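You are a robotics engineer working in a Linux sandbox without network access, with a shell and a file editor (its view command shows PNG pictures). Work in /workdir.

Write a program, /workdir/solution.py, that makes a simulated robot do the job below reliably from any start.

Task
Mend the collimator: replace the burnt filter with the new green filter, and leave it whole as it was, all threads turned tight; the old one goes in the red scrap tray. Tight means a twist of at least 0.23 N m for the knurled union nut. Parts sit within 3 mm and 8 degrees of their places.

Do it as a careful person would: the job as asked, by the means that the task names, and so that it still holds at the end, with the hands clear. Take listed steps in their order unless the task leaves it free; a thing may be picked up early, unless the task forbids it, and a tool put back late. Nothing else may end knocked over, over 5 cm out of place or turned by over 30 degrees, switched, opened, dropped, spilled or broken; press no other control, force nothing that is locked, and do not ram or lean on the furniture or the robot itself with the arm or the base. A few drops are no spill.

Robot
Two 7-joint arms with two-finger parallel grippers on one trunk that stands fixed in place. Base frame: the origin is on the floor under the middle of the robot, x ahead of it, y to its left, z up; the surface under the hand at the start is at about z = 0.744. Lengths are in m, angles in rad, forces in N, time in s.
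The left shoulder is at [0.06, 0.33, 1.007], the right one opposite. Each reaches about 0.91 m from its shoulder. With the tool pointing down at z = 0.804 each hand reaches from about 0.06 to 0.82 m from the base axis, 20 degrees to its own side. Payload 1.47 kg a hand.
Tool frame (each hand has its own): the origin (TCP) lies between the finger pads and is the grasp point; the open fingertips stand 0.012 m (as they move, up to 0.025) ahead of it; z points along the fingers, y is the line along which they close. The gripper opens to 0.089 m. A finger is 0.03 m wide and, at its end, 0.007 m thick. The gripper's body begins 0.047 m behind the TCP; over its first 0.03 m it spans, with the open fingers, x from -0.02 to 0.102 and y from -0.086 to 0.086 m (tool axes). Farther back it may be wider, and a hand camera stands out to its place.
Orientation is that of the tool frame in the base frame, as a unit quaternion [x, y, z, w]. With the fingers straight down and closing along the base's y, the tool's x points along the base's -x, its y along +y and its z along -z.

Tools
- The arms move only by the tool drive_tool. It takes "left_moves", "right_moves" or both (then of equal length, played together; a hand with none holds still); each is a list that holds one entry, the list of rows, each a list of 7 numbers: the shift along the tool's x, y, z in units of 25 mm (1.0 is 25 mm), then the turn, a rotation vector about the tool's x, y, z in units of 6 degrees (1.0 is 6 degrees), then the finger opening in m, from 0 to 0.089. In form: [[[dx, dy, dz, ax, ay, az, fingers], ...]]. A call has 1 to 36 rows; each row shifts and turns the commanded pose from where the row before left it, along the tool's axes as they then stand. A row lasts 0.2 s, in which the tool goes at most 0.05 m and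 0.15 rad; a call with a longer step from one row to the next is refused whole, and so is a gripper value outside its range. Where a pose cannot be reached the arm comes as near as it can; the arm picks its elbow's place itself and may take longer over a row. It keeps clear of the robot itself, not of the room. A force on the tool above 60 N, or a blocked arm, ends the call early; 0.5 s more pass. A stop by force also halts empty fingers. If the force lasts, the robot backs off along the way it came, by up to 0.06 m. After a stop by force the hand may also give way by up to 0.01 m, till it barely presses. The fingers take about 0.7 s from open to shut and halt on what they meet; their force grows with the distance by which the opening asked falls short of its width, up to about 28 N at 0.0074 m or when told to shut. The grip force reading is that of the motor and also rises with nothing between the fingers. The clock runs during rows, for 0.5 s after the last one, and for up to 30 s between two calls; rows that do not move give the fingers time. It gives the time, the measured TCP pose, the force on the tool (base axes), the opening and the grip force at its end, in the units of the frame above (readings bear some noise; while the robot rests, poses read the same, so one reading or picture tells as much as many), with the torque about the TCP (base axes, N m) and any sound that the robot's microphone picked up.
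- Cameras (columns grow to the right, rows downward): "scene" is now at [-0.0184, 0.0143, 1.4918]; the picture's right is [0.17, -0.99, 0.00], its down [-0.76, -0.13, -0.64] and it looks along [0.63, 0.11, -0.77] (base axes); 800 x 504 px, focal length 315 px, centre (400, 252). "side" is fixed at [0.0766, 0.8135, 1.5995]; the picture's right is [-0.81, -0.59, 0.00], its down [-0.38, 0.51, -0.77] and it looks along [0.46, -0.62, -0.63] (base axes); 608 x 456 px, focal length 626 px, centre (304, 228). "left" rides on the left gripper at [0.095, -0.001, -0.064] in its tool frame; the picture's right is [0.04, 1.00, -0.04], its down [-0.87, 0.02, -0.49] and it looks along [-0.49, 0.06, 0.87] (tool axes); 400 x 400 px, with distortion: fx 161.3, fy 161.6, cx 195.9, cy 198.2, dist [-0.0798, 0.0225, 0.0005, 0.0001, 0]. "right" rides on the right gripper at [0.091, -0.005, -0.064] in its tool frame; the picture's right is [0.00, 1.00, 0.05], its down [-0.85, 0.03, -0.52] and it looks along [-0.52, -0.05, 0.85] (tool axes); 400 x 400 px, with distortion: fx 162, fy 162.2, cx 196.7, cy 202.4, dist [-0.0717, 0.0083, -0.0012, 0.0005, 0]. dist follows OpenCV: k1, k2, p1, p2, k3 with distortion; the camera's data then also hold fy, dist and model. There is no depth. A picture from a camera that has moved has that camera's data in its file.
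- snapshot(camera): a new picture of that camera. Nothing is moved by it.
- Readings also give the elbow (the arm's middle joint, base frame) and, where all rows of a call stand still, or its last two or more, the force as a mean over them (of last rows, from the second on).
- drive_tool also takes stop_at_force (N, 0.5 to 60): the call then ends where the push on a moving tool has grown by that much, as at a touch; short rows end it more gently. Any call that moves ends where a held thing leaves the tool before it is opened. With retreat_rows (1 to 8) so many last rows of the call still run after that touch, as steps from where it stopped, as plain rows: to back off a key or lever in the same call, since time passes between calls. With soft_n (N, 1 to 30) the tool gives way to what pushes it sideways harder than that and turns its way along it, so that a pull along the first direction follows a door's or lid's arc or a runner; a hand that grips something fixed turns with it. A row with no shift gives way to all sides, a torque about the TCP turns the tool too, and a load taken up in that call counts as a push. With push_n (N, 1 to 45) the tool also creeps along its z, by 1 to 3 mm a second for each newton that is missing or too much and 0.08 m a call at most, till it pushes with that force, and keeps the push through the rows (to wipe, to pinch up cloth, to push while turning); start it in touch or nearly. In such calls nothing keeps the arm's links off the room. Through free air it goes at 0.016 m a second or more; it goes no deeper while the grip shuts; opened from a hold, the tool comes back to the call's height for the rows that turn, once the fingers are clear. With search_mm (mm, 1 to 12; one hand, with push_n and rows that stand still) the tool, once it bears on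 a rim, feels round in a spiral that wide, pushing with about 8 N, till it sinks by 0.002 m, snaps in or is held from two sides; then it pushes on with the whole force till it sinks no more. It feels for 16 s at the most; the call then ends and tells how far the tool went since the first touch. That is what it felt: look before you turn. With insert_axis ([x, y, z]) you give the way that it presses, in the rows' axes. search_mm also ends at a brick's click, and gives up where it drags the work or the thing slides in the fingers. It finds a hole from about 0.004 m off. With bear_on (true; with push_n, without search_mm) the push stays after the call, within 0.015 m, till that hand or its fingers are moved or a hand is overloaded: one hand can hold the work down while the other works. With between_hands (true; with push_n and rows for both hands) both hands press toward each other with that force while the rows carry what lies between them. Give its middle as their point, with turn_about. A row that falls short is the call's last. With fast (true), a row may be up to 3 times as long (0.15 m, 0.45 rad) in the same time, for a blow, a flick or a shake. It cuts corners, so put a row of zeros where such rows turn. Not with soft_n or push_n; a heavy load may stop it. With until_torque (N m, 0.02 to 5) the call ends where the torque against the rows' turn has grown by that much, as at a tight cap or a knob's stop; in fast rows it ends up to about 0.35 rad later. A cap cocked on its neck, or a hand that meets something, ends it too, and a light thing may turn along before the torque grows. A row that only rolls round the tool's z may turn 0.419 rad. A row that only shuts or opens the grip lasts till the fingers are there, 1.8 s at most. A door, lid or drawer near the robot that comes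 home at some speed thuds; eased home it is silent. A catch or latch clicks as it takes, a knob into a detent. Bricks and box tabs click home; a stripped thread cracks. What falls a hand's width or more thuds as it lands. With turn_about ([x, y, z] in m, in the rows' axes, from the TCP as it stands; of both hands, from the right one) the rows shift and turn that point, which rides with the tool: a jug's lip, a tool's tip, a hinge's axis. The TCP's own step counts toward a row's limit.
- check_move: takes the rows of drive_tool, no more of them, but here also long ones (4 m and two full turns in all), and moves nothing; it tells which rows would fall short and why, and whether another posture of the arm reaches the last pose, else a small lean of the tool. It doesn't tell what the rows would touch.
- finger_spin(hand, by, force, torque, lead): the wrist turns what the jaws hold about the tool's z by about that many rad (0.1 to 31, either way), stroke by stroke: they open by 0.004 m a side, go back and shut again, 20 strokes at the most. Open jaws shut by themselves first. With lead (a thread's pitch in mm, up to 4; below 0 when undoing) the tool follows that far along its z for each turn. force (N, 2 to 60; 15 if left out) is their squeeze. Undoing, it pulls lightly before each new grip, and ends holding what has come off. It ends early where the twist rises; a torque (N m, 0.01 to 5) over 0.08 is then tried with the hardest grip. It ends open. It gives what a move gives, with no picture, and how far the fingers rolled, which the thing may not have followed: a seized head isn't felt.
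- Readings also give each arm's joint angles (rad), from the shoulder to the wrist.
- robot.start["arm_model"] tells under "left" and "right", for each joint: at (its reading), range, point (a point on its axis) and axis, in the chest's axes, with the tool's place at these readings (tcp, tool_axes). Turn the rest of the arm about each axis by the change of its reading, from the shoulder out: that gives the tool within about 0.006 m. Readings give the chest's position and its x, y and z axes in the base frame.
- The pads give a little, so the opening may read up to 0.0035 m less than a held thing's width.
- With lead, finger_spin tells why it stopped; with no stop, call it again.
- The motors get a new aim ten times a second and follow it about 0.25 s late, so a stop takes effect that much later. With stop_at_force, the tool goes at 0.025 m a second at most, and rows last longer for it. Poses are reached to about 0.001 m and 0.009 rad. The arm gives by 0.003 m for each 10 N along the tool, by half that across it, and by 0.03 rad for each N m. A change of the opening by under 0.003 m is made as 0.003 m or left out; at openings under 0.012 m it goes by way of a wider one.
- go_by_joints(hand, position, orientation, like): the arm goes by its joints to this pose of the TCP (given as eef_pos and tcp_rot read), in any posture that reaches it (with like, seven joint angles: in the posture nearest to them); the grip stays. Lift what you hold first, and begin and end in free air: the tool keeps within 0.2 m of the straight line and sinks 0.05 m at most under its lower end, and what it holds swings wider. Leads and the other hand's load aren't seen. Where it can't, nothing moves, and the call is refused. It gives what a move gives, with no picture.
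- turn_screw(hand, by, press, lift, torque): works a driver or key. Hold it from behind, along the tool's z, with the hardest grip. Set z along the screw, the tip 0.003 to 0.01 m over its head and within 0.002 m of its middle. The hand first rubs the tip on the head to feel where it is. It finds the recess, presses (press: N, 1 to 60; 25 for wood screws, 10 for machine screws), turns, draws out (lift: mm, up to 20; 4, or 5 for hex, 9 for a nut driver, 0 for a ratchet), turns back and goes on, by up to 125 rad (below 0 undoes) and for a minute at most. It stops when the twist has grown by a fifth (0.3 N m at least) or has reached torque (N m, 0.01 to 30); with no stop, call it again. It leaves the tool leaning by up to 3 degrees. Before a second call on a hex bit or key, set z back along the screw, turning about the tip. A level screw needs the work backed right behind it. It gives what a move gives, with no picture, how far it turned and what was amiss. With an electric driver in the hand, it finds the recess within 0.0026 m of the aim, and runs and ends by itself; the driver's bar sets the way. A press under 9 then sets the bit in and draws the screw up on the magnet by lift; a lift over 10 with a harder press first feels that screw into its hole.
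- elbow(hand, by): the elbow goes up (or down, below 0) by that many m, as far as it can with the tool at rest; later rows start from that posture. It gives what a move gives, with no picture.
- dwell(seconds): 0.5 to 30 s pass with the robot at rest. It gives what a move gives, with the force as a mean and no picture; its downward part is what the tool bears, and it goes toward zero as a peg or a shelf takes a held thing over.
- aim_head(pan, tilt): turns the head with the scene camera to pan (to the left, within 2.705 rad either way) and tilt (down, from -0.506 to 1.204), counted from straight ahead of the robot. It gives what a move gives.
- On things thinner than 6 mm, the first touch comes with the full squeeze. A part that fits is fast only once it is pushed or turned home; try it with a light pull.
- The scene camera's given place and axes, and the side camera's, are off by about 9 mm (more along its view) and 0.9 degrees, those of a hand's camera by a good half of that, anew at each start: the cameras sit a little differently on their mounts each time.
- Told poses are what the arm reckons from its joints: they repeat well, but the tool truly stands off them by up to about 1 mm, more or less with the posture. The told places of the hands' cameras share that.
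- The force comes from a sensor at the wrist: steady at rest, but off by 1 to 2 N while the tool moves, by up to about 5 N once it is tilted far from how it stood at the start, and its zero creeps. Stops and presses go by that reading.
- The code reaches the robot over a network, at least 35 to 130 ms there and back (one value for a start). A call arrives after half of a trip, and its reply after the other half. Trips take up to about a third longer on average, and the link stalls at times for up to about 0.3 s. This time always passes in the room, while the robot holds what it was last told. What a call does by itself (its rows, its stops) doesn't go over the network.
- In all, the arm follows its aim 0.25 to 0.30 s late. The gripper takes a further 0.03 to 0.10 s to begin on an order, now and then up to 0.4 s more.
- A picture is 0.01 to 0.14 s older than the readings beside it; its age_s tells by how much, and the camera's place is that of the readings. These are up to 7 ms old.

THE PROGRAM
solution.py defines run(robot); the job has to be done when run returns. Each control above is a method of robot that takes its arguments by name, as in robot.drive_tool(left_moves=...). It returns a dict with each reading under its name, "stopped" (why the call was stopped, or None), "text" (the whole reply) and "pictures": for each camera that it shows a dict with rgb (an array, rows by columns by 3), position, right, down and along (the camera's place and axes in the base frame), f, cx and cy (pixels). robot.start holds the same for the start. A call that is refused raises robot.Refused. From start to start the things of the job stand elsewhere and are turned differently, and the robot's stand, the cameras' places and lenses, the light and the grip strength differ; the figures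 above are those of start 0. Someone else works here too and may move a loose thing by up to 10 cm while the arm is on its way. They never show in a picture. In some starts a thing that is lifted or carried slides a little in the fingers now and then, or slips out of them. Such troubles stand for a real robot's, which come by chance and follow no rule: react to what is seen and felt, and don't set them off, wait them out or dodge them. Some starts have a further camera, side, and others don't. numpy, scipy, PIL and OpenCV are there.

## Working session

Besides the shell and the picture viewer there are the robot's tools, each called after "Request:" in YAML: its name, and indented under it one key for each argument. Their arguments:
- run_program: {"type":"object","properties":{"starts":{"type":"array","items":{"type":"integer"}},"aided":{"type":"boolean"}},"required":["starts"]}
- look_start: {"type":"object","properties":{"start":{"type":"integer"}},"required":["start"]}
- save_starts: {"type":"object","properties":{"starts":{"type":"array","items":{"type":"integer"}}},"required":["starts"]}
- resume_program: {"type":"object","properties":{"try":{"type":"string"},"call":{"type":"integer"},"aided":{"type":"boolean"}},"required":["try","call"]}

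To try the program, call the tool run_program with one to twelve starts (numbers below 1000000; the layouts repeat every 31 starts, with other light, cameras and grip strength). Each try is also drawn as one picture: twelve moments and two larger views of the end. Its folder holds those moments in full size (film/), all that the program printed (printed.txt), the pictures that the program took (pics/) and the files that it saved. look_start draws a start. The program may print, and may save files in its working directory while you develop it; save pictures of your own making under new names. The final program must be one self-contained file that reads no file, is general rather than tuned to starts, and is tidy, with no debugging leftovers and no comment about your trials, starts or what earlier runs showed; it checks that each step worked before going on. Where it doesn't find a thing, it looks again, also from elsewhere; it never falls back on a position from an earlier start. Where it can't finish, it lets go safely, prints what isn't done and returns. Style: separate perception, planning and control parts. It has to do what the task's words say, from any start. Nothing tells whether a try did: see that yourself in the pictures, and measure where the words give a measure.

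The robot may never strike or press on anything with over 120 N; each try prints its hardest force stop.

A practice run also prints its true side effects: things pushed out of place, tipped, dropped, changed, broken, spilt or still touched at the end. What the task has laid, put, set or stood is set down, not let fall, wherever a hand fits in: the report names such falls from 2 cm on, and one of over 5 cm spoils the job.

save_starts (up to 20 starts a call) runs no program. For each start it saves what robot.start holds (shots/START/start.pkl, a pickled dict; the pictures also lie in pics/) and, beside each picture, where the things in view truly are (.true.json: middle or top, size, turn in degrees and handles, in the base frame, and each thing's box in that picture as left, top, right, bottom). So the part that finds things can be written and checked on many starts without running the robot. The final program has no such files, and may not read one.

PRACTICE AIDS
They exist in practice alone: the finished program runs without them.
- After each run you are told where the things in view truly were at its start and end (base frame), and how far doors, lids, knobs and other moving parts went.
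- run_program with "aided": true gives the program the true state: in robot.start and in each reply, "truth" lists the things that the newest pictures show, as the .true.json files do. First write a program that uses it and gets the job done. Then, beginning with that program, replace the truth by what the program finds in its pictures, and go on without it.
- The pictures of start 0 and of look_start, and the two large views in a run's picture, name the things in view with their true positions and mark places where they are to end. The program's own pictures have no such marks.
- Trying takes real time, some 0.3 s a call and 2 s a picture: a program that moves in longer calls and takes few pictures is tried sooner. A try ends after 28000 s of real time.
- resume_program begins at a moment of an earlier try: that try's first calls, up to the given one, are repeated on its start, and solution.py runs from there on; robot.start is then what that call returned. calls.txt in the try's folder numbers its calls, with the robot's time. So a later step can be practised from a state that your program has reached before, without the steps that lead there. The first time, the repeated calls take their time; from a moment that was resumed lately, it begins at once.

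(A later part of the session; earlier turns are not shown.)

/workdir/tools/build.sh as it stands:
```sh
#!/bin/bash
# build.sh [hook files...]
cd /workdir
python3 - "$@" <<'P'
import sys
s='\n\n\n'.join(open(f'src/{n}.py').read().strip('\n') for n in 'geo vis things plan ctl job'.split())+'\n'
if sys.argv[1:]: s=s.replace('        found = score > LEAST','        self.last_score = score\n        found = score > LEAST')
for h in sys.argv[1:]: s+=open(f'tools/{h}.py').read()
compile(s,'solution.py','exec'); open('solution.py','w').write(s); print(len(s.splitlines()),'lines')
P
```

```bash
cd /workdir && cat src/plan.py
```

```text
# ======================================================================================================================
# Planning
# ======================================================================================================================

REACH = 0.627
MAX_ROLL = 2.6
ROLLS = np.linspace(-2.4, 2.4, 17)
TILTS = (0.0, 0.17, 0.34, 0.5)
RIGHTING_TILTS = np.arange(-0.75, 1.1, 0.15)
HOVER = 0.04
JAW_ROOM = 0.018
DRAG_LENGTH, DRAG_COST = 0.03, 9.5

Choice = namedtuple("Choice", "cost pose")
Transfer = namedtuple("Transfer", "cost arm grasp goal")
Drag = namedtuple("Drag", "cost arm touch shift")
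Strokes = namedtuple("Strokes", "cost arm tilt span")
NO_CHOICE = Choice(np.inf, None)


def cheapest(choices, default=NO_CHOICE):
    return min(choices, key=lambda choice: choice.cost, default=default)


def awkwardness(tilt):
    """The cost of a tilt; it is higher for one that lowers the camera toward the table."""
    return max(0.8 * tilt, -1.5 * tilt) + 3.5 * tilt ** 4


def misfit(part, lean):
    """The cost of letting go of a part at a lean: it rocks upright, may just do so, ends lying or stays upside down."""
    if lean < 1.4 * part.shape.safe_lean:
        return (lean > 0.01) + 1.5 * (lean / part.shape.safe_lean) ** 4
    return 16 + 6 * abs(lean - np.pi / 2) + 10 * (lean > 2.1)


def wrist_of(arm, pose):
    """The wrist lies behind the TCP and beside the tool's axis, toward the shoulder."""
    back = pose.p - 0.247 * pose.R[:, 2]
    return back + 0.076 * pose.R[:, :2] @ unit((arm.shoulder - back) @ pose.R[:, :2])


def reaches(arm, pose):
    return np.linalg.norm(wrist_of(arm, pose) - arm.shoulder) <= REACH


def within_reach(arm, pose):
    for _ in range(200):
        if reaches(arm, pose):
            break
        pose = Pose(pose.p - 0.002 * toward(arm.outward(pose.p)), pose.R)
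    return pose


def clearance(pose, opening, points):
    """Distance from the gripper to the nearest of the points; below 0 if one is inside it."""
    half, tip = opening / 2, tip_ahead(opening)
    spans = np.array([[(-0.016, 0.016), (-1, half + 0.011), (-0.05, tip)],
                      [(-0.019, 0.019), (-1, half + 0.026), (-0.05, tip - 0.033)],
                      [(-0.019, 0.019), (-1, half + 0.042), (-0.08, -0.028)],
                      [(-0.025, 0.108), (-1, 0.055), (-0.25, -0.047)],
                      [(-0.05, 0.12), (-1, 0.06), (-0.25, -0.075)],
                      [(-0.09, 0.09), (-1, 0.09), (-0.33, -0.19)]])
    local = (points - pose.p) @ pose.R
    local[:, 1] = np.abs(local[:, 1])
    return np.maximum(spans[:, None, :, 0] - local, local - spans[:, None, :, 1]).max(2).min(initial=1.0)


def jaws_clear(part, held):
    """Whether the jaws shut on a part without meeting a wider piece of it first."""
    points, gap = placed(part.points, part.squeezed(held)), part.gap(held)
    return clearance(Pose(np.zeros(3), np.eye(3)), gap, points[points[:, 1] > gap / 2 + 0.001]) > 0.001


def between(arm, start, goal, step, swing_step):
    """Even steps to a pose. The tool rolls the way round that keeps its last joint in range."""
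    ends = []
    for pose in (start, goal):
        swing, heading = split_axes(pose.R)
        middle = arm.outward(pose.p) + (arm.roll if np.allclose(pose.R, arm.aim.R, atol=0.1) else 0)
        ends.append(np.array([*pose.p, *swing, middle + wrap(heading - middle)]))
    change = ends[1] - ends[0]
    count = 1 + int(max(np.linalg.norm(change[:3]) / step, (np.linalg.norm(change[3:6]) + abs(change[6])) / swing_step))
    return [Pose(x[:3], turn(x[3:6]) @ tool_axes(x[6])) for x in np.linspace(*ends, count + 1)[1:]]


class Planner:
    """Chooses arms, grasps, parking places, viewpoints and ways."""

    def __init__(self, scene, arms):
        self.scene, self.arms = scene, arms
        self.shunned = []  # poses that have failed

    def next_move(self):
        """The part that has to be moved next and its goal, or none if the job is done."""
        scene, stack = self.scene, self.scene.stack
        perched = list(filter(scene.aloft, scene.loose))
        if perched or not scene.wanted or stack != scene.wanted[:scene.sound_layers]:
            top = (stack + perched)[-1]
            return top, scene.tray if top is scene.old else scene.board
        if scene.tray.beyond(scene.old.middle) > -0.01:
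            return scene.old, scene.tray
        return (scene.wanted[len(stack)], scene.plate) if stack != scene.wanted else None

    def obstacles(self, spare=()):
        """Points on the known things, and points on whatever may stand beyond the free table."""
        scene = self.scene
        edge = np.linspace(-0.5, 0.5, 9)
        rim = np.vstack([box(edge, (-0.5, 0.5), (1,)), box((-0.5, 0.5), edge, (1,))])
        known = [placed(part.points[::3], part.pose) for part in scene.parts if part.pose and part not in spare]
        known += [placed(rim * slab.size - 0.003 * UP, slab.pose) for slab in (scene.plate, scene.tray) if slab.pose]
        if scene.plate.pose and scene.plate not in spare:
            known.append(placed(BOSS[::3] * scene.scale, scene.plate.pose))
        unknown = [np.insert(scene.strangers, 2, scene.table + z, 1) for z in (0.03, 0.07, 0.12, 0.18)]
        return np.vstack(known + [np.zeros((0, 3))]), np.vstack(unknown)

    def straying(self, arm, pose):
        """How far the forearm's end, which bulges outward, gets low beside the slabs, where tall bottles may stand."""
        wrist = wrist_of(arm, pose)
        edge = max(arm.sense * slab.pose.p[1] + np.abs(slab.pose.R[1]) @ slab.size / 2 for slab in self.scene.slabs)
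        return max(0, arm.sense * wrist[1] + 0.045 - edge) * (wrist[2] < self.scene.table + 0.33)

    def rate(self, arm, pose, opening, obstacles, lift=HOVER + 0.02):
        """A pose with its cost: infinite if it can't be taken or left upward, higher the nearer it comes to things."""
        camera_end = placed([0.115, 0, -0.047], pose)
        roll = wrap(split_axes(pose.R)[1] - arm.outward(pose.p))
        if not (reaches(arm, pose) and reaches(arm, raised(pose, lift))) or abs(roll) > MAX_ROLL \
                or camera_end[2] < self.scene.level(camera_end, 0.05) + 0.006:
            return NO_CHOICE
        known, unknown = (clearance(pose, opening, points) for points in obstacles)
        if known < 0.002:
            return NO_CHOICE
        failures = sum(1 + 5 * (pose.R[:, 1] @ bad.R[:, 1]) ** 4 + 3 * (np.trace(pose.R.T @ bad.R) > 2.8)
                       for bad in self.shunned if apart(pose.p, bad.p) < 0.03)
        nearness = 100 * max(0, 0.016 - known) + 60 * max(0, 0.012 - unknown) + 400 * max(0, -0.005 - unknown)
        return Choice(nearness + 80 * self.straying(arm, pose) + 0.03 * roll ** 2 + failures, pose)

    def grasp(self, part, pose, heading, tilt, off_centre=0.0):
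        """Tool pose that pinches a part, with the fingertips clear of what it rests on."""
        R = tool_axes(heading, tilt)
        gap = part.gap(relative(Pose(pose.p, R), pose))
        tip = part.pinch_point(pose) + part.bite * R[:, 2] + off_centre * R[:, 0]
        half = (gap + JAW_ROOM) / 2 + 0.007
        corners = placed(box((-0.015, 0.015), (-half, half), (0,)), Pose(tip, R))
        floors = np.array([self.scene.level(corner, 0.002) for corner in corners])
        if lean_of(pose) < 0.01 or self.scene.aloft(part):
            floors = np.maximum(floors, placed(part.points, pose)[:, 2].min() + SPIGOT * self.scene.scale)
        lack = max(0, floors.max() + 0.0015 - corners[:, 2].min())
        aside = np.clip(lack / 0.005, 0, 1) * np.clip(0.018 * np.sin(tilt), -0.009, 0.009) * R[:, 0] * (not off_centre)
        return Pose(tip + aside + max(0, lack - aside[2]) * UP - tip_ahead(gap) * R[:, 2], R)

    def grasps(self, arm, part):
        """The best grasp for each angle that the part's axis can have in the jaws."""
        scene, along = self.scene, bearing(part.pose.R[:, 2])
        obstacles = self.obstacles([part] + (scene.stack + [scene.plate] if scene.aloft(part) else []))

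        def rated(heading, tilt, extra=0.0):
            for off_centre in (0, 0.005, -0.005, 0.009, -0.009):
                pose = self.grasp(part, part.pose, heading, tilt, off_centre)
                held = relative(pose, part.pose)
                beside, _, ahead = (part.pinch_point(part.pose) - pose.p) @ pose.R
                depth = tip_ahead(part.gap(held)) - ahead + 0.003 * (lean_of(part.pose) < 0.7)
                bite = min(depth, 0.03 - 2 * abs(beside))
                if bite < 0 or not jaws_clear(part, held):
                    continue
                choice = self.rate(arm, pose, part.gap(held) + JAW_ROOM, obstacles)
                if choice.pose:
                    return Choice(choice.cost + extra + 600 * max(0, 0.005 - bite) + 200 * abs(off_centre), pose)
            return NO_CHOICE

        if abs(part.pose.R[2, 2]) > 0.9999:
            found = [cheapest(rated(arm.outward(part.middle) + roll, tilt) for roll in ROLLS)
                     for tilt in (TILTS if part.upright else RIGHTING_TILTS)]
        else:
            found = [cheapest(rated(along + way + skew, tilt, 4 * abs(skew)) for skew in (0, -0.3, 0.3))
                     for way, tilt in product((0, np.pi), RIGHTING_TILTS)]
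        if abs(part.pose.R[2, 2]) < 0.35:
            found += [rated(along + way, tilt, 6) for way, tilt in product((-np.pi / 2, np.pi / 2), TILTS)]
        return [choice for choice in found if choice.pose]

    def dragging(self, part):
        """How to draw a part toward free room under the shut fingertips, if it is too hemmed in to be grasped."""
        scene, obstacles, points = self.scene, self.obstacles([part]), placed(part.points, part.pose)
        grasping = cheapest(choice for arm in self.arms for choice in self.grasps(arm, part)).cost
        if grasping < DRAG_COST or scene.aloft(part):
            return None

        def room(shift):
            moved = [Pose(part.pose.p + share * shift, part.pose.R) for share in (0.25, 0.5, 0.75, 1)]
            return sum(apart(np.vstack(obstacles)[:, None], placed(part.points[::6], pose)).min(initial=0.025)
                       + 3 * min(0, scene.float_height(part, pose)) - 0.1 * pose.p[0] for pose in moved)

        shift = max((DRAG_LENGTH * toward(angle) for angle in DIRECTIONS), key=room)
        top, options = points[points[:, 2] > points[:, 2].max() - 0.002].mean(0) - 0.006 * unit(shift), []
        for arm, roll, tilt in product(self.arms, ROLLS, (0, -0.3, 0.3, -0.6, 0.6)):
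            R = tool_axes(arm.outward(top) + roll, tilt)
            touch = Pose(top - R @ [-0.015 * np.sign(tilt), 0, tip_ahead(0)], R)
            cost = sum(self.rate(arm, Pose(touch.p + step, R), 0, obstacles).cost for step in (0, shift))
            options.append(Drag(DRAG_COST + cost / 2 + 2 * abs(tilt) + 30 * abs(shift @ R[:, 1]), arm, touch, shift))
        return cheapest(options) if cheapest(options).cost < grasping else None

    def spots(self, part, goal):
        """Places on a goal (the stand, the board or the tray) for a part, with their costs."""
        scene = self.scene
        if goal is scene.plate:
            return [(0, scene.seat(part))]
        inset = 0.042 if goal is scene.tray else part.radius + 0.01
        shares = (-1, 0, 1) if goal is scene.tray else np.linspace(-1, 1, 5)
        spots = placed(box(shares, shares, (0,)) * (goal.size / 2 - inset), goal.pose)
        spots[:, 2] = goal.top
        if goal is scene.tray:
            return [(20 * apart(spot, goal.pose.p), spot) for spot in spots]
        costs = 2 * apart(spots, scene.plate.pose.p)
        for other in scene.parts:
            if other.pose and other is not part:
                room = apart(spots[:, None], placed(other.points[::3], other.pose)).min(1) - part.radius
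                costs += np.where(room < 0.015, np.inf, 4 * np.exp(-room / 0.025))
        return sorted(zip(costs, spots), key=lambda entry: entry[0])

    def placing(self, arm, part, held, goal, spots=None):
        """Best tool pose to set down a part that has the pose held in the tool, as near to upright as it can be.

        One that is left lying points toward the robot, as it is best righted from there.
        """
        scene = self.scene
        angle = np.arctan2(held.R[0, 2], -held.R[2, 2])
        weight = 1 if goal is scene.board else 0.25
        if goal is scene.plate:
            leans = [(angle, 0)]
        elif part.gap(held) != part.width:
            leans = [(tilt, np.pi / 2) for tilt in TILTS]
        else:
            best_tilt = np.clip(angle, *RIGHTING_TILTS[[0, -1]])
            leans = [(tilt, abs(wrap(tilt - angle))) for tilt in (best_tilt, *RIGHTING_TILTS)]
        tilts = [(tilt, awkwardness(tilt) + weight * misfit(part, lean)) for tilt, lean in leans]
        obstacles = self.obstacles([part] + (scene.stack + [goal] if goal is scene.plate else []))
        lift = scene.tube.height + HOVER if part is scene.nut and goal is scene.plate else HOVER + 0.02
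        best = NO_CHOICE
        for (tilt, extra), (cost, spot), roll in product(tilts, spots or self.spots(part, goal), ROLLS):
            if cost + extra < best.cost:
                pose = self.setting(part, held, tool_axes(arm.outward(spot) + roll, tilt), spot)
                rating = self.rate(arm, pose, part.gap(held) + JAW_ROOM, obstacles, lift).cost
                axis = pose.R @ held.R[:, 2]
                away = np.hypot(*axis[:2]) + axis @ toward(arm.outward(spot))
                best = cheapest([best, Choice(cost + extra + rating + 2 * weight * away, pose)])
        return best

    @staticmethod
    def setting(part, held, R, spot):
        """Tool pose with the axes R at which the held part, or else a fingertip, just rests on a spot."""
        tips = box((-0.015, 0.015), (0,), (tip_ahead(part.gap(held)),))
        lowest = (np.vstack([placed(part.points, held), tips]) @ R[2]).min()
        standing = R[2] @ held.R[:, 2] > 0.95
        return Pose(spot - at_level(R @ placed((0 if standing else part.height / 2) * UP, held), lowest), R)

    def transfer(self, part, goal, busy):
        """The best way to take a part to its goal. One that has to be righted or handed over goes to the board."""
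        scene, options = self.scene, []
        direct = goal is scene.tray or part.upright
        for stop in ([goal] if direct else []) + [scene.board]:
            for arm in self.arms:
                for cost, grasp in self.grasps(arm, part):
                    held = part.squeezed(relative(grasp, part.pose))
                    cost += awkwardness(np.arcsin(grasp.R[2, 0])) + 0.6 * (arm is not busy)
                    if cost < cheapest(options).cost:
                        spots = None if stop is goal else self.relay_spots(part, goal)
                        cost += self.placing(arm, part, held, stop, spots).cost
                        options.append(Transfer(cost, arm, grasp, stop))
            if np.isfinite(cheapest(options).cost):
                return cheapest(options)
        return None

    def relay_spots(self, part, goal):
        spots = [(cost + 10 * apart(spot, goal.pose.p), spot) for cost, spot in self.spots(part, self.scene.board)]
        return sorted(spots, key=lambda entry: entry[0])

    def span(self, arm, tilt):
        """How far to either side of outward the tool can roll with the nut."""
        nut = self.scene.nut
        pose = Pose(self.scene.seat(nut) + (0.012 - self.scene.nut_rise) * UP, np.eye(3))
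        return max([0] + [roll for roll in np.linspace(0.5, MAX_ROLL, 22)
                          if reaches(arm, self.grasp(nut, pose, arm.outward(pose.p) + roll, tilt))])

    def strokes(self):
        """The arm and tilt that turn the nut in the longest strokes and can lift it off and park it."""
        scene, nut, options = self.scene, self.scene.nut, []
        for arm, tilt in product(self.arms, TILTS):
            grasp = self.grasp(nut, nut.pose, arm.outward(nut.middle), tilt)
            span = self.span(arm, tilt)
            if span and reaches(arm, raised(grasp, scene.tube.height + HOVER)):
                parking = self.placing(arm, nut, relative(grasp, nut.pose), scene.board).cost
                options.append(Strokes(3 * tilt + 2 / span + parking, arm, tilt, span))
        return cheapest(options, None)

    def viewpoints(self, arm, point, count):
        """Poses from which the camera sees a point from near by and from directions far apart."""
        obstacles, options = self.obstacles(), []
        for roll, (tilt, back), height in product(ROLLS[2:-2], ((0, 0), (0.3, 0.01), (0.6, 0.12)), (0.08, 0.13, 0.2)):
            heading = arm.outward(point) + roll
            wish = point + height * UP - back * toward(heading)
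            pose = within_reach(arm, Pose(wish, tool_axes(heading, tilt)))
            if apart(pose.p, wish) < 0.05:
                choice = self.rate(arm, pose, 0.07, obstacles, lift=0)
                options.append(Choice(choice.cost + 10 * height, choice.pose))
        options, chosen = [option for option in options if option.pose], []

        def sight(pose):
            return unit(placed([0.093, 0, -0.064], pose) - point)

        while options and len(chosen) < count:
            chosen.append(min(options, key=lambda option: option.cost - 3 * min(
                [np.linalg.norm(sight(option.pose) - sight(pose)) for pose in chosen] or [sight(option.pose)[2]])).pose)
        return chosen

    def way(self, arm, goal, opening, load=None, held=None):
        """Corners of a way to a pose: up just far enough, across, and down."""
        known, unknown = self.obstacles([load])
        path = between(arm, arm.aim, goal, 0.02, 0.3)
        least = min(0, *(clearance(pose, opening, unknown) - 0.01 for pose in (arm.aim, goal)))

        def clear(pose):
            if load:
                points = placed(placed(load.points[::3], held), pose)
                under = known[apart(known[:, None], points).min(1) < 0.02]
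                if points[:, 2].min() < under[:, 2].max(initial=0) + 0.012:
                    return False
            return clearance(pose, opening, known) > 0.012 and clearance(pose, opening, unknown) > least

        level = max(arm.aim.p[2], goal.p[2])
        while not all(clear(Pose(at_level(pose.p, level), pose.R)) for pose in path):
            level += 0.01
        return [Pose(at_level(pose.p, level), pose.R) for pose in (arm.aim, goal) if level > pose.p[2] + 0.003] + [goal]
```

```bash
cd /workdir && export OMP_NUM_THREADS=1 OPENBLAS_NUM_THREADS=1 && (time timeout 550 python3 tools/mock.py 0 5 27) 2>&1 | tail -30
```

```text
0 OK clock 390 cpu 15 l0 l0 l0 l0 l0 l0 l.34 l0 l-.1 l0 l.34 l0 l0 l0 l0 l0 l0 
5 OK clock 470 cpu 14 r.17 r.17 r.17 r.17 r.17 r.17 r.17 r.17 l.34 r0 r.30 l.34 l.34 l.34 l.34 l.34 l.34 l.34 l.34 l.34 l.34 l.34 l.34 l.34 l.34 l.34 l.34 l.34 l.34 
27 OK clock 433 cpu 11 l.17 l.17 l.17 l.17 l.17 l.17 l.17 l.17 l.17 l.17 l.17 l.34 l.34 r.17 r.34 l.34 l.34 l.17 l.17 l.17 l.17 l.17 l.17 l.17 l.17 l.17 l.17 l.17 

real	0m40.732s
user	0m40.521s
sys	0m0.539s
```

```bash
cd /workdir && tools/build.sh && grep -n -i "truth\|open(\|pickle\|last_score\|imwrite\|print(" solution.py; awk 'length>120' solution.py; python3 -m pyflakes solution.py 2>&1 | head; cp solution.py tmp/final_candidate_1.py; rm -rf tmp/src_final1; cp -r src tmp/src_final1; md5sum solution.py; tail -12 solution.py
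```

```text
1843 lines
1809:                print(f"Trying again: {mishap}.")
1842:        print(f"Stopped: {trouble}. Not done: {'; '.join(job.left_to_do())}.")
python3.13: No module named pyflakes
a8de6989612f82a041c6e9b857dd5ee9  solution.py
                arm.release()
        with suppress(Mishap, Unfinished, self.robot.Refused):
            self.rest()


def run(robot):
    job = Job(robot)
    try:
        job.mend()
    except Exception as trouble:
        print(f"Stopped: {trouble}. Not done: {'; '.join(job.left_to_do())}.")
    job.leave()
```

Request:
run_program:
  starts: [200,201,202,203,204,205,206,207,208,209,210,211]
  aided: false

```text
start 200: the program ran to its end; ended at 489 s after 274 calls; force stops 0; side effects: none; picture: runs/027_start200/film.png
truly, at the start (base frame, m): collimator service stand middle [0.674, -0.05, 0.757], turned -107.0 degrees; green filter middle [0.604, 0.177, 0.752], turned 42.0 degrees; brass collimator tube middle [0.674, -0.05, 0.832], turned -107.0 degrees; knurled union nut middle [0.674, -0.05, 0.793], turned -107.0 degrees; red scrap tray top [0.636, -0.2, 0.74], turned 86.0 degrees; red scrap tray middle [0.636, -0.2, 0.749], turned -94.0 degrees; crystallising dish middle [0.519, -0.06, 0.75], turned -79.0 degrees; lab bottle middle [0.592, 0.344, 0.807], turned 77.0 degrees; service board middle [0.658, 0.135, 0.74], turned -103.0 degrees; lint-free cloth middle [0.653, -0.592, 0.847], its own corners [[0.741, -0.664, 0.847], [0.725, -0.508, 0.848], [0.569, -0.522, 0.849], [0.585, -0.678, 0.847]], 100% lying open
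truly, at the end (base frame, m): collimator service stand middle [0.674, -0.049, 0.757], turned -107.0 degrees; green filter middle [0.674, -0.05, 0.782], turned -12.0 degrees; blue pinhole disc middle [0.674, -0.049, 0.795], turned -108.0 degrees; brass collimator tube middle [0.675, -0.049, 0.832], turned -76.0 degrees; knurled union nut middle [0.674, -0.049, 0.793], turned 3.0 degrees; burnt filter middle [0.637, -0.184, 0.748], turned -66.0 degrees; red scrap tray top [0.636, -0.2, 0.74], turned 86.0 degrees; lab bottle middle [0.592, 0.344, 0.807], turned 77.0 degrees; lint-free cloth middle [0.653, -0.592, 0.847], its own corners [[0.741, -0.664, 0.847], [0.725, -0.508, 0.848], [0.569, -0.522, 0.849], [0.585, -0.678, 0.847]], 100% lying open

start 201: the program ran to its end; ended at 980 s after 528 calls; force stops 0; side effects: none; picture: runs/027_start201/film.png
truly, at the start (base frame, m): collimator service stand middle [0.707, -0.052, 0.763], turned -111.0 degrees; green filter middle [0.497, 0.157, 0.755], turned -137.0 degrees; brass collimator tube middle [0.707, -0.052, 0.83], turned -111.0 degrees; knurled union nut middle [0.707, -0.052, 0.795], turned -111.0 degrees; red scrap tray top [0.635, -0.246, 0.749], turned 91.0 degrees; red scrap tray middle [0.635, -0.246, 0.76], turned -89.0 degrees; crystallising dish middle [0.439, -0.139, 0.76], turned -151.0 degrees; service board middle [0.591, 0.123, 0.749], turned -88.0 degrees; lint-free cloth middle [0.668, -0.588, 0.856], its own corners [[0.765, -0.649, 0.856], [0.729, -0.496, 0.857], [0.576, -0.529, 0.858], [0.612, -0.682, 0.856]], 100% lying open; lab beaker middle [0.919, -0.352, 0.792], turned -11.0 degrees; collimator leaflet middle [0.892, -0.025, 0.877], turned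 -89.0 degrees; sponge middle [0.861, -0.583, 0.871]
truly, at the end (base frame, m): collimator service stand middle [0.705, -0.051, 0.763], turned -123.0 degrees; green filter middle [0.705, -0.051, 0.786], turned -85.0 degrees; brass collimator tube middle [0.705, -0.051, 0.83], turned -125.0 degrees; knurled union nut middle [0.705, -0.051, 0.795], turned -121.0 degrees; burnt filter middle [0.635, -0.245, 0.756], turned 149.0 degrees; red scrap tray top [0.635, -0.246, 0.749], turned 91.0 degrees; crystallising dish middle [0.439, -0.139, 0.76], turned -151.0 degrees; lint-free cloth middle [0.668, -0.588, 0.856], its own corners [[0.765, -0.649, 0.856], [0.729, -0.496, 0.857], [0.576, -0.529, 0.858], [0.612, -0.682, 0.856]], 100% lying open
Trying again: the jaws missed the pinhole disc.

start 202: the program ran to its end; ended at 478 s after 274 calls; force stops 0; side effects: none; picture: runs/027_start202/film.png
truly, at the start (base frame, m): collimator service stand middle [0.631, 0.076, 0.75], turned -87.0 degrees; green filter middle [0.578, 0.164, 0.74], turned -72.0 degrees; brass collimator tube middle [0.631, 0.076, 0.819], turned -87.0 degrees; knurled union nut middle [0.631, 0.076, 0.784], turned -87.0 degrees; red scrap tray top [0.641, -0.067, 0.735], turned 100.0 degrees; lab beaker middle [0.416, 0.413, 0.778], turned 30.0 degrees; crystallising dish middle [0.488, 0.042, 0.746], turned -95.0 degrees; red scrap tray middle [0.641, -0.067, 0.745], turned -80.0 degrees; service board middle [0.635, 0.255, 0.735], turned -85.0 degrees
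truly, at the end (base frame, m): collimator service stand middle [0.629, 0.077, 0.75], turned -87.0 degrees; green filter middle [0.629, 0.077, 0.774], turned 140.0 degrees; blue pinhole disc middle [0.629, 0.076, 0.785], turned -138.0 degrees; brass collimator tube middle [0.629, 0.076, 0.819], turned -138.0 degrees; knurled union nut middle [0.629, 0.077, 0.784], turned 154.0 degrees; burnt filter middle [0.64, -0.056, 0.742], turned -148.0 degrees; red scrap tray top [0.641, -0.068, 0.735], turned 100.0 degrees; lab beaker middle [0.416, 0.413, 0.778], turned 30.0 degrees

start 203: the program ran to its end; ended at 533 s after 308 calls; force stops 0; side effects: none; picture: runs/027_start203/film.png
truly, at the start (base frame, m): collimator service stand middle [0.701, 0.075, 0.761], turned -62.0 degrees; green filter middle [0.718, 0.195, 0.757], turned -22.0 degrees; brass collimator tube middle [0.701, 0.075, 0.826], turned -62.0 degrees; knurled union nut middle [0.701, 0.075, 0.792], turned -62.0 degrees; red scrap tray top [0.719, -0.102, 0.746], turned 96.0 degrees; service board middle [0.678, 0.252, 0.746], turned -87.0 degrees; crystallising dish middle [0.54, 0.038, 0.757], turned -99.0 degrees; long-stemmed green ball middle [0.545, -0.069, 0.796], turned -61.0 degrees
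truly, at the end (base frame, m): collimator service stand middle [0.699, 0.078, 0.761], turned -79.0 degrees; green filter middle [0.699, 0.078, 0.783], turned -13.0 degrees; blue pinhole disc middle [0.699, 0.078, 0.794], turned -76.0 degrees; brass collimator tube middle [0.699, 0.078, 0.826], turned -78.0 degrees; knurled union nut middle [0.699, 0.078, 0.792], turned -7.0 degrees; burnt filter middle [0.72, -0.103, 0.753], turned -163.0 degrees; red scrap tray top [0.719, -0.102, 0.746], turned 96.0 degrees
Trying again: the pinhole disc slipped out.
Trying again: the union nut slipped out.

start 204: the program ran to its end; ended at 523 s after 283 calls; force stops 0; side effects: none; picture: runs/027_start204/film.png
truly, at the start (base frame, m): collimator service stand middle [0.709, 0.058, 0.753], turned -59.0 degrees; green filter middle [0.555, 0.195, 0.75], turned -176.0 degrees; brass collimator tube middle [0.709, 0.058, 0.821], turned -59.0 degrees; knurled union nut middle [0.709, 0.058, 0.786], turned -59.0 degrees; red scrap tray top [0.643, -0.163, 0.738], turned 52.0 degrees; crystallising dish middle [0.525, 0.028, 0.749], turned -112.0 degrees; service board middle [0.63, 0.223, 0.738], turned -86.0 degrees; red scrap tray middle [0.643, -0.163, 0.748], turned -128.0 degrees
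truly, at the end (base frame, m): collimator service stand middle [0.71, 0.058, 0.753], turned -59.0 degrees; green filter middle [0.709, 0.058, 0.776], turned 123.0 degrees; blue pinhole disc middle [0.709, 0.058, 0.788], turned -59.0 degrees; brass collimator tube middle [0.709, 0.058, 0.821], turned -60.0 degrees; knurled union nut middle [0.71, 0.058, 0.786], turned -58.0 degrees; burnt filter middle [0.64, -0.16, 0.745], turned -9.0 degrees; red scrap tray top [0.643, -0.163, 0.738], turned 52.0 degrees

start 205: the program ran to its end; ended at 725 s after 400 calls; force stops 0; side effects: none; picture: runs/027_start205/film.png
truly, at the start (base frame, m): collimator service stand middle [0.724, 0.068, 0.754], turned -92.0 degrees; green filter middle [0.521, 0.166, 0.75], turned -109.0 degrees; brass collimator tube middle [0.724, 0.068, 0.822], turned -92.0 degrees; knurled union nut middle [0.724, 0.068, 0.787], turned -92.0 degrees; red scrap tray top [0.584, -0.126, 0.738], turned 106.0 degrees; service board middle [0.569, 0.229, 0.738], turned -83.0 degrees; crystallising dish middle [0.474, 0.036, 0.749], turned -86.0 degrees; reagent jar middle [0.436, -0.363, 0.789], turned 49.0 degrees; red scrap tray middle [0.584, -0.126, 0.748], turned -74.0 degrees
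truly, at the end (base frame, m): collimator service stand middle [0.724, 0.068, 0.754], turned -91.0 degrees; green filter middle [0.522, 0.166, 0.75], turned -109.0 degrees; blue pinhole disc middle [0.537, 0.201, 0.75], turned 90.0 degrees; brass collimator tube middle [0.592, 0.284, 0.772], turned 65.0 degrees; knurled union nut middle [0.625, 0.207, 0.765], turned 117.0 degrees; burnt filter middle [0.587, -0.125, 0.746], turned -60.0 degrees; red scrap tray top [0.584, -0.126, 0.738], turned 106.0 degrees; reagent jar middle [0.436, -0.363, 0.789], turned 49.0 degrees; lint-free cloth middle [0.654, -0.475, 0.845], its own corners [[0.749, -0.539, 0.845], [0.719, -0.385, 0.846], [0.564, -0.412, 0.847], [0.594, -0.567, 0.846]], 100% lying open
Trying again: something is in the way of the collimator tube.
Trying again: something is in the way of the collimator tube.
Trying again: something is in the way of the collimator tube.
Trying again: something is in the way of the collimator tube.
Trying again: something is in the way of the collimator tube.
Trying again: something is in the way of the collimator tube.
Trying again: something is in the way of the collimator tube.
Trying again: something is in the way of the collimator tube.
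Trying again: something is in the way of the collimator tube.
Trying again: something is in the way of the collimator tube.
Trying again: something is in the way of the collimator tube.
Trying again: something is in the way of the collimator tube.
Trying again: something is in the way of the collimator tube.
Trying again: something is in the way of the collimator tube.
Trying again: something is in the way of the collimator tube.
Trying again: something is in the way of the collimator tube.
Trying again: something is in the way of the collimator tube.
Trying again: something is in the way of the collimator tube.
Trying again: something is in the way of the collimator tube.
Trying again: something is in the way of the collimator tube.
Trying again: something is in the way of the collimator tube.
Trying again: something is in the way of the collimator tube.
Trying again: something is in the way of the collimator tube.
Trying again: something is in the way of the collimator tube.
Trying again: something is in the way of the collimator tube.
Trying again: something is in the way of the collimator tube.
Trying again: something is in the way of the collimator tube.
Trying again: something is in the way of the collimator tube.
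Trying again: something is in the way of the collimator tube.
Trying again: something is in the way of the collimator tube.
Trying again: something is in the way of the collimator tube.
Trying again: something is in the way of the collimator tube.
Trying again: something is in the way of the collimator tube.
Trying again: something is in the way of the collimator tube.
Trying again: something is in the way of the collimator tube.
Trying again: something is in the way of the collimator tube.
Trying again: the collimator tube slipped out.
Stopped: too much has gone wrong. Not done: fit the green filter; put the collimator together and tighten its nut.

start 206: the program ran to its end; ended at 751 s after 420 calls; force stops 0; side effects: none; picture: runs/027_start206/film.png
truly, at the start (base frame, m): collimator service stand middle [0.608, -0.139, 0.771], turned -75.0 degrees; green filter middle [0.536, 0.0, 0.766], turned 59.0 degrees; brass collimator tube middle [0.608, -0.139, 0.846], turned -75.0 degrees; knurled union nut middle [0.608, -0.139, 0.807], turned -75.0 degrees; red scrap tray top [0.588, -0.33, 0.754], turned 87.0 degrees; crystallising dish middle [0.442, -0.19, 0.764], turned -148.0 degrees; red scrap tray middle [0.588, -0.33, 0.765], turned -93.0 degrees; service board middle [0.551, 0.043, 0.754], turned -60.0 degrees; lint-free cloth middle [0.628, -0.647, 0.86], its own corners [[0.721, -0.714, 0.86], [0.695, -0.559, 0.861], [0.54, -0.582, 0.862], [0.566, -0.737, 0.861]], 100% lying open; collimator leaflet middle [0.851, -0.192, 0.882], turned -102.0 degrees
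truly, at the end (base frame, m): collimator service stand middle [0.608, -0.138, 0.771], turned -75.0 degrees; green filter middle [0.609, -0.138, 0.796], turned 42.0 degrees; blue pinhole disc middle [0.609, -0.138, 0.809], turned -92.0 degrees; brass collimator tube middle [0.609, -0.138, 0.846], turned -78.0 degrees; knurled union nut middle [0.608, -0.138, 0.807], turned 90.0 degrees; burnt filter middle [0.592, -0.33, 0.762], turned -25.0 degrees; red scrap tray top [0.588, -0.33, 0.754], turned 87.0 degrees; crystallising dish middle [0.445, -0.204, 0.764], turned -148.0 degrees; red scrap tray middle [0.588, -0.33, 0.765], turned -93.0 degrees; lint-free cloth middle [0.628, -0.647, 0.86], its own corners [[0.721, -0.714, 0.86], [0.695, -0.559, 0.861], [0.54, -0.582, 0.862], [0.566, -0.737, 0.861]], 100% lying open
Trying again: the collimator tube slipped out.
Trying again: the union nut slipped out.
Trying again: the fingers met something on the way to the union nut.

start 207: the program ran to its end; ended at 462 s after 274 calls; force stops 0; side effects: none; picture: runs/027_start207/film.png
truly, at the start (base frame, m): collimator service stand middle [0.696, 0.039, 0.767], turned -70.0 degrees; green filter middle [0.682, 0.137, 0.762], turned -48.0 degrees; brass collimator tube middle [0.696, 0.039, 0.841], turned -70.0 degrees; knurled union nut middle [0.696, 0.039, 0.803], turned -70.0 degrees; red scrap tray top [0.678, -0.143, 0.75], turned 75.0 degrees; crystallising dish middle [0.493, -0.044, 0.761], turned -64.0 degrees; service board middle [0.652, 0.201, 0.75], turned -74.0 degrees; red scrap tray middle [0.678, -0.143, 0.761], turned -105.0 degrees
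truly, at the end (base frame, m): collimator service stand middle [0.696, 0.04, 0.767], turned -70.0 degrees; green filter middle [0.697, 0.039, 0.792], turned -176.0 degrees; blue pinhole disc middle [0.697, 0.039, 0.804], turned -69.0 degrees; brass collimator tube middle [0.696, 0.039, 0.841], turned -70.0 degrees; knurled union nut middle [0.696, 0.04, 0.803], turned -106.0 degrees; burnt filter middle [0.679, -0.141, 0.758], turned -66.0 degrees; red scrap tray top [0.678, -0.143, 0.75], turned 75.0 degrees

start 208: the program ran to its end; ended at 420 s after 236 calls; force stops 0; side effects: none; picture: runs/027_start208/film.png
truly, at the start (base frame, m): collimator service stand middle [0.563, -0.006, 0.75], turned -91.0 degrees; green filter middle [0.492, 0.232, 0.739], turned 68.0 degrees; brass collimator tube middle [0.563, -0.006, 0.815], turned -91.0 degrees; knurled union nut middle [0.563, -0.006, 0.783], turned -176.0 degrees; red scrap tray top [0.545, -0.16, 0.736], turned 77.0 degrees; conical flask middle [0.428, 0.388, 0.804], turned -146.0 degrees; crystallising dish middle [0.454, 0.019, 0.747], turned -92.0 degrees; red scrap tray middle [0.545, -0.16, 0.746], turned -103.0 degrees; service board middle [0.606, 0.164, 0.736], turned -87.0 degrees; long-stemmed green ball middle [0.587, 0.377, 0.787], turned 170.0 degrees
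truly, at the end (base frame, m): collimator service stand middle [0.562, -0.006, 0.75], turned -91.0 degrees; green filter middle [0.562, -0.007, 0.772], turned 135.0 degrees; blue pinhole disc middle [0.562, -0.007, 0.783], turned 33.0 degrees; brass collimator tube middle [0.562, -0.007, 0.815], turned -20.0 degrees; knurled union nut middle [0.562, -0.006, 0.782], turned 116.0 degrees; burnt filter middle [0.549, -0.16, 0.743], turned -51.0 degrees; red scrap tray top [0.545, -0.16, 0.736], turned 77.0 degrees; conical flask middle [0.428, 0.388, 0.804], turned -146.0 degrees; lint-free cloth middle [0.59, -0.522, 0.843], its own corners [[0.681, -0.592, 0.843], [0.66, -0.436, 0.844], [0.504, -0.454, 0.845], [0.525, -0.61, 0.843]], 100% lying open; long-stemmed green ball middle [0.587, 0.377, 0.787], turned 170.0 degrees

start 209: the program ran to its end; ended at 435 s after 253 calls; force stops 0; side effects: none; picture: runs/027_start209/film.png
truly, at the start (base frame, m): collimator service stand middle [0.7, -0.166, 0.762], turned -75.0 degrees; green filter middle [0.616, 0.055, 0.757], turned 81.0 degrees; brass collimator tube middle [0.7, -0.166, 0.838], turned -75.0 degrees; knurled union nut middle [0.7, -0.166, 0.799], turned -75.0 degrees; red scrap tray top [0.647, -0.326, 0.745], turned 70.0 degrees; crystallising dish middle [0.445, -0.203, 0.756], turned -69.0 degrees; wash bottle middle [0.451, -0.44, 0.845], turned -144.0 degrees; lab beaker middle [0.518, 0.307, 0.788], turned 56.0 degrees; service board middle [0.641, 0.024, 0.745], turned -96.0 degrees; red scrap tray middle [0.647, -0.326, 0.755], turned -110.0 degrees; reagent jar middle [0.653, 0.287, 0.796], turned -69.0 degrees
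truly, at the end (base frame, m): collimator service stand middle [0.699, -0.165, 0.762], turned -75.0 degrees; green filter middle [0.7, -0.165, 0.788], turned 164.0 degrees; brass collimator tube middle [0.7, -0.165, 0.838], turned -74.0 degrees; knurled union nut middle [0.699, -0.165, 0.799], turned -165.0 degrees; burnt filter middle [0.648, -0.329, 0.753], turned -72.0 degrees; red scrap tray top [0.647, -0.326, 0.745], turned 70.0 degrees; wash bottle middle [0.451, -0.44, 0.845], turned -144.0 degrees; lab beaker middle [0.518, 0.307, 0.788], turned 56.0 degrees; crystallising dish middle [0.445, -0.203, 0.756], turned -69.0 degrees; reagent jar middle [0.653, 0.287, 0.796], turned -69.0 degrees

start 210: the program ran to its end; ended at 465 s after 257 calls; force stops 0; side effects: none; picture: runs/027_start210/film.png
truly, at the start (base frame, m): collimator service stand middle [0.622, -0.045, 0.763], turned -135.0 degrees; green filter middle [0.641, 0.133, 0.758], turned 96.0 degrees; brass collimator tube middle [0.622, -0.045, 0.832], turned -135.0 degrees; knurled union nut middle [0.622, -0.045, 0.797], turned -135.0 degrees; red scrap tray top [0.589, -0.22, 0.748], turned 115.0 degrees; crystallising dish middle [0.396, -0.068, 0.76], turned -124.0 degrees; red scrap tray middle [0.589, -0.22, 0.758], turned -65.0 degrees; alumina grit tub middle [0.382, -0.477, 0.833], turned 14.0 degrees; service board middle [0.631, 0.145, 0.747], turned -98.0 degrees; conical flask middle [0.55, 0.412, 0.816], turned -111.0 degrees
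truly, at the end (base frame, m): collimator service stand middle [0.622, -0.045, 0.763], turned -135.0 degrees; green filter middle [0.622, -0.045, 0.786], turned 81.0 degrees; blue pinhole disc middle [0.623, -0.045, 0.798], turned -136.0 degrees; brass collimator tube middle [0.622, -0.045, 0.832], turned -135.0 degrees; knurled union nut middle [0.622, -0.045, 0.797], turned -84.0 degrees; burnt filter middle [0.589, -0.219, 0.755], turned -150.0 degrees; red scrap tray top [0.589, -0.22, 0.748], turned 115.0 degrees; alumina grit tub middle [0.382, -0.477, 0.833], turned 14.0 degrees; conical flask middle [0.55, 0.412, 0.816], turned -111.0 degrees; lint-free cloth middle [0.664, -0.552, 0.854], its own corners [[0.761, -0.612, 0.854], [0.725, -0.459, 0.855], [0.571, -0.493, 0.856], [0.607, -0.646, 0.855]], 100% lying open

start 211: the program ran to its end; ended at 433 s after 250 calls; force stops 0; side effects: none; picture: runs/027_start211/film.png
truly, at the start (base frame, m): collimator service stand middle [0.68, 0.077, 0.753], turned -67.0 degrees; green filter middle [0.588, 0.209, 0.748], turned -135.0 degrees; brass collimator tube middle [0.68, 0.077, 0.829], turned -67.0 degrees; knurled union nut middle [0.68, 0.077, 0.79], turned -67.0 degrees; red scrap tray top [0.617, -0.107, 0.737], turned 81.0 degrees; red scrap tray middle [0.617, -0.107, 0.747], turned -99.0 degrees; crystallising dish middle [0.507, 0.038, 0.747], turned -39.0 degrees; long-stemmed green ball middle [0.502, -0.33, 0.791], turned -138.0 degrees; service board middle [0.566, 0.248, 0.736], turned -84.0 degrees; conical flask middle [0.462, 0.448, 0.805], turned -34.0 degrees; lint-free cloth middle [0.731, -0.434, 0.843], its own corners [[0.832, -0.487, 0.843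], [0.786, -0.337, 0.844], [0.635, -0.381, 0.845], [0.681, -0.531, 0.844]], 100% lying open
truly, at the end (base frame, m): collimator service stand middle [0.679, 0.077, 0.753], turned -67.0 degrees; green filter middle [0.679, 0.077, 0.779], turned -143.0 degrees; blue pinhole disc middle [0.679, 0.077, 0.792], turned -71.0 degrees; brass collimator tube middle [0.679, 0.077, 0.829], turned -71.0 degrees; knurled union nut middle [0.679, 0.077, 0.79], turned -128.0 degrees; burnt filter middle [0.605, -0.104, 0.745], turned 2.0 degrees; red scrap tray top [0.617, -0.107, 0.737], turned 81.0 degrees; conical flask middle [0.462, 0.448, 0.805], turned -34.0 degrees; long-stemmed green ball middle [0.502, -0.33, 0.791], turned -138.0 degrees; service board middle [0.566, 0.248, 0.736], turned -84.0 degrees
```

```bash
cd /workdir && md5sum solution.py && ls runs/027_start205 && ls runs/027_start205/pics | grep png | wc -l && ls runs/027_start205/pics | grep png | tail -20 && wc -l runs/027_start205/calls.txt && sed -n 60,135p runs/027_start205/calls.txt | cut -c1-200
```

```text
a8de6989612f82a041c6e9b857dd5ee9  solution.py
calls.txt
film
film.png
pics
printed.txt
solution.py
76
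375_left.png
381_left.png
387_left.png
394_left.png
403_left.png
405_left.png
407_left.png
409_left.png
411_left.png
413_left.png
416_left.png
418_left.png
420_left.png
424_left.png
427_left.png
434_left.png
436_left.png
440_left.png
443_left.png
448_left.png
400 runs/027_start205/calls.txt
60 91.0 s drive_tool
61 93.2 s drive_tool
62 94.9 s drive_tool
63 96.0 s drive_tool
64 98.7 s drive_tool
65 100.3 s drive_tool
66 102.9 s drive_tool
67 106.0 s drive_tool
68 107.4 s drive_tool
69 108.5 s drive_tool
70 111.1 s drive_tool
71 112.8 s drive_tool
72 115.5 s drive_tool
73 118.2 s drive_tool
74 119.6 s drive_tool
75 120.7 s drive_tool
76 123.3 s drive_tool
77 124.9 s drive_tool
78 127.5 s drive_tool
79 130.1 s drive_tool
80 131.7 s drive_tool
81 132.7 s drive_tool
82 135.4 s drive_tool
83 137.2 s drive_tool
84 139.8 s drive_tool
85 143.2 s drive_tool
86 144.8 s drive_tool
87 146.7 s drive_tool
88 149.3 s drive_tool
89 151.2 s drive_tool
90 153.8 s drive_tool
91 156.4 s drive_tool
92 158.0 s drive_tool
93 159.0 s drive_tool
94 161.6 s drive_tool
95 163.4 s drive_tool
96 166.9 s drive_tool
97 169.5 s drive_tool
98 171.1 s drive_tool
99 173.3 s drive_tool
100 176.0 s drive_tool
101 177.7 s drive_tool
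102 180.4 s drive_tool
103 183.0 s drive_tool
104 184.5 s drive_tool
105 185.5 s drive_tool
106 188.1 s drive_tool
107 189.7 s drive_tool
108 192.3 s drive_tool
109 195.0 s drive_tool
110 196.5 s drive_tool
111 197.5 s drive_tool
112 200.2 s drive_tool
113 201.9 s drive_tool
114 204.6 s drive_tool
115 207.2 s drive_tool
116 209.0 s drive_tool
117 211.7 s drive_tool
118 211.7 s snapshot
119 215.8 s drive_tool
120 219.7 s drive_tool
121 219.7 s snapshot
122 222.0 s drive_tool
123 223.2 s drive_tool
124 224.5 s drive_tool
125 225.5 s drive_tool
126 226.8 s drive_tool
127 226.8 s snapshot
128 230.0 s drive_tool
129 230.1 s snapshot
130 231.1 s drive_tool
131 233.8 s drive_tool
132 235.0 s drive_tool
133 235.1 s snapshot
134 236.7 s drive_tool
135 241.9 s drive_tool
```

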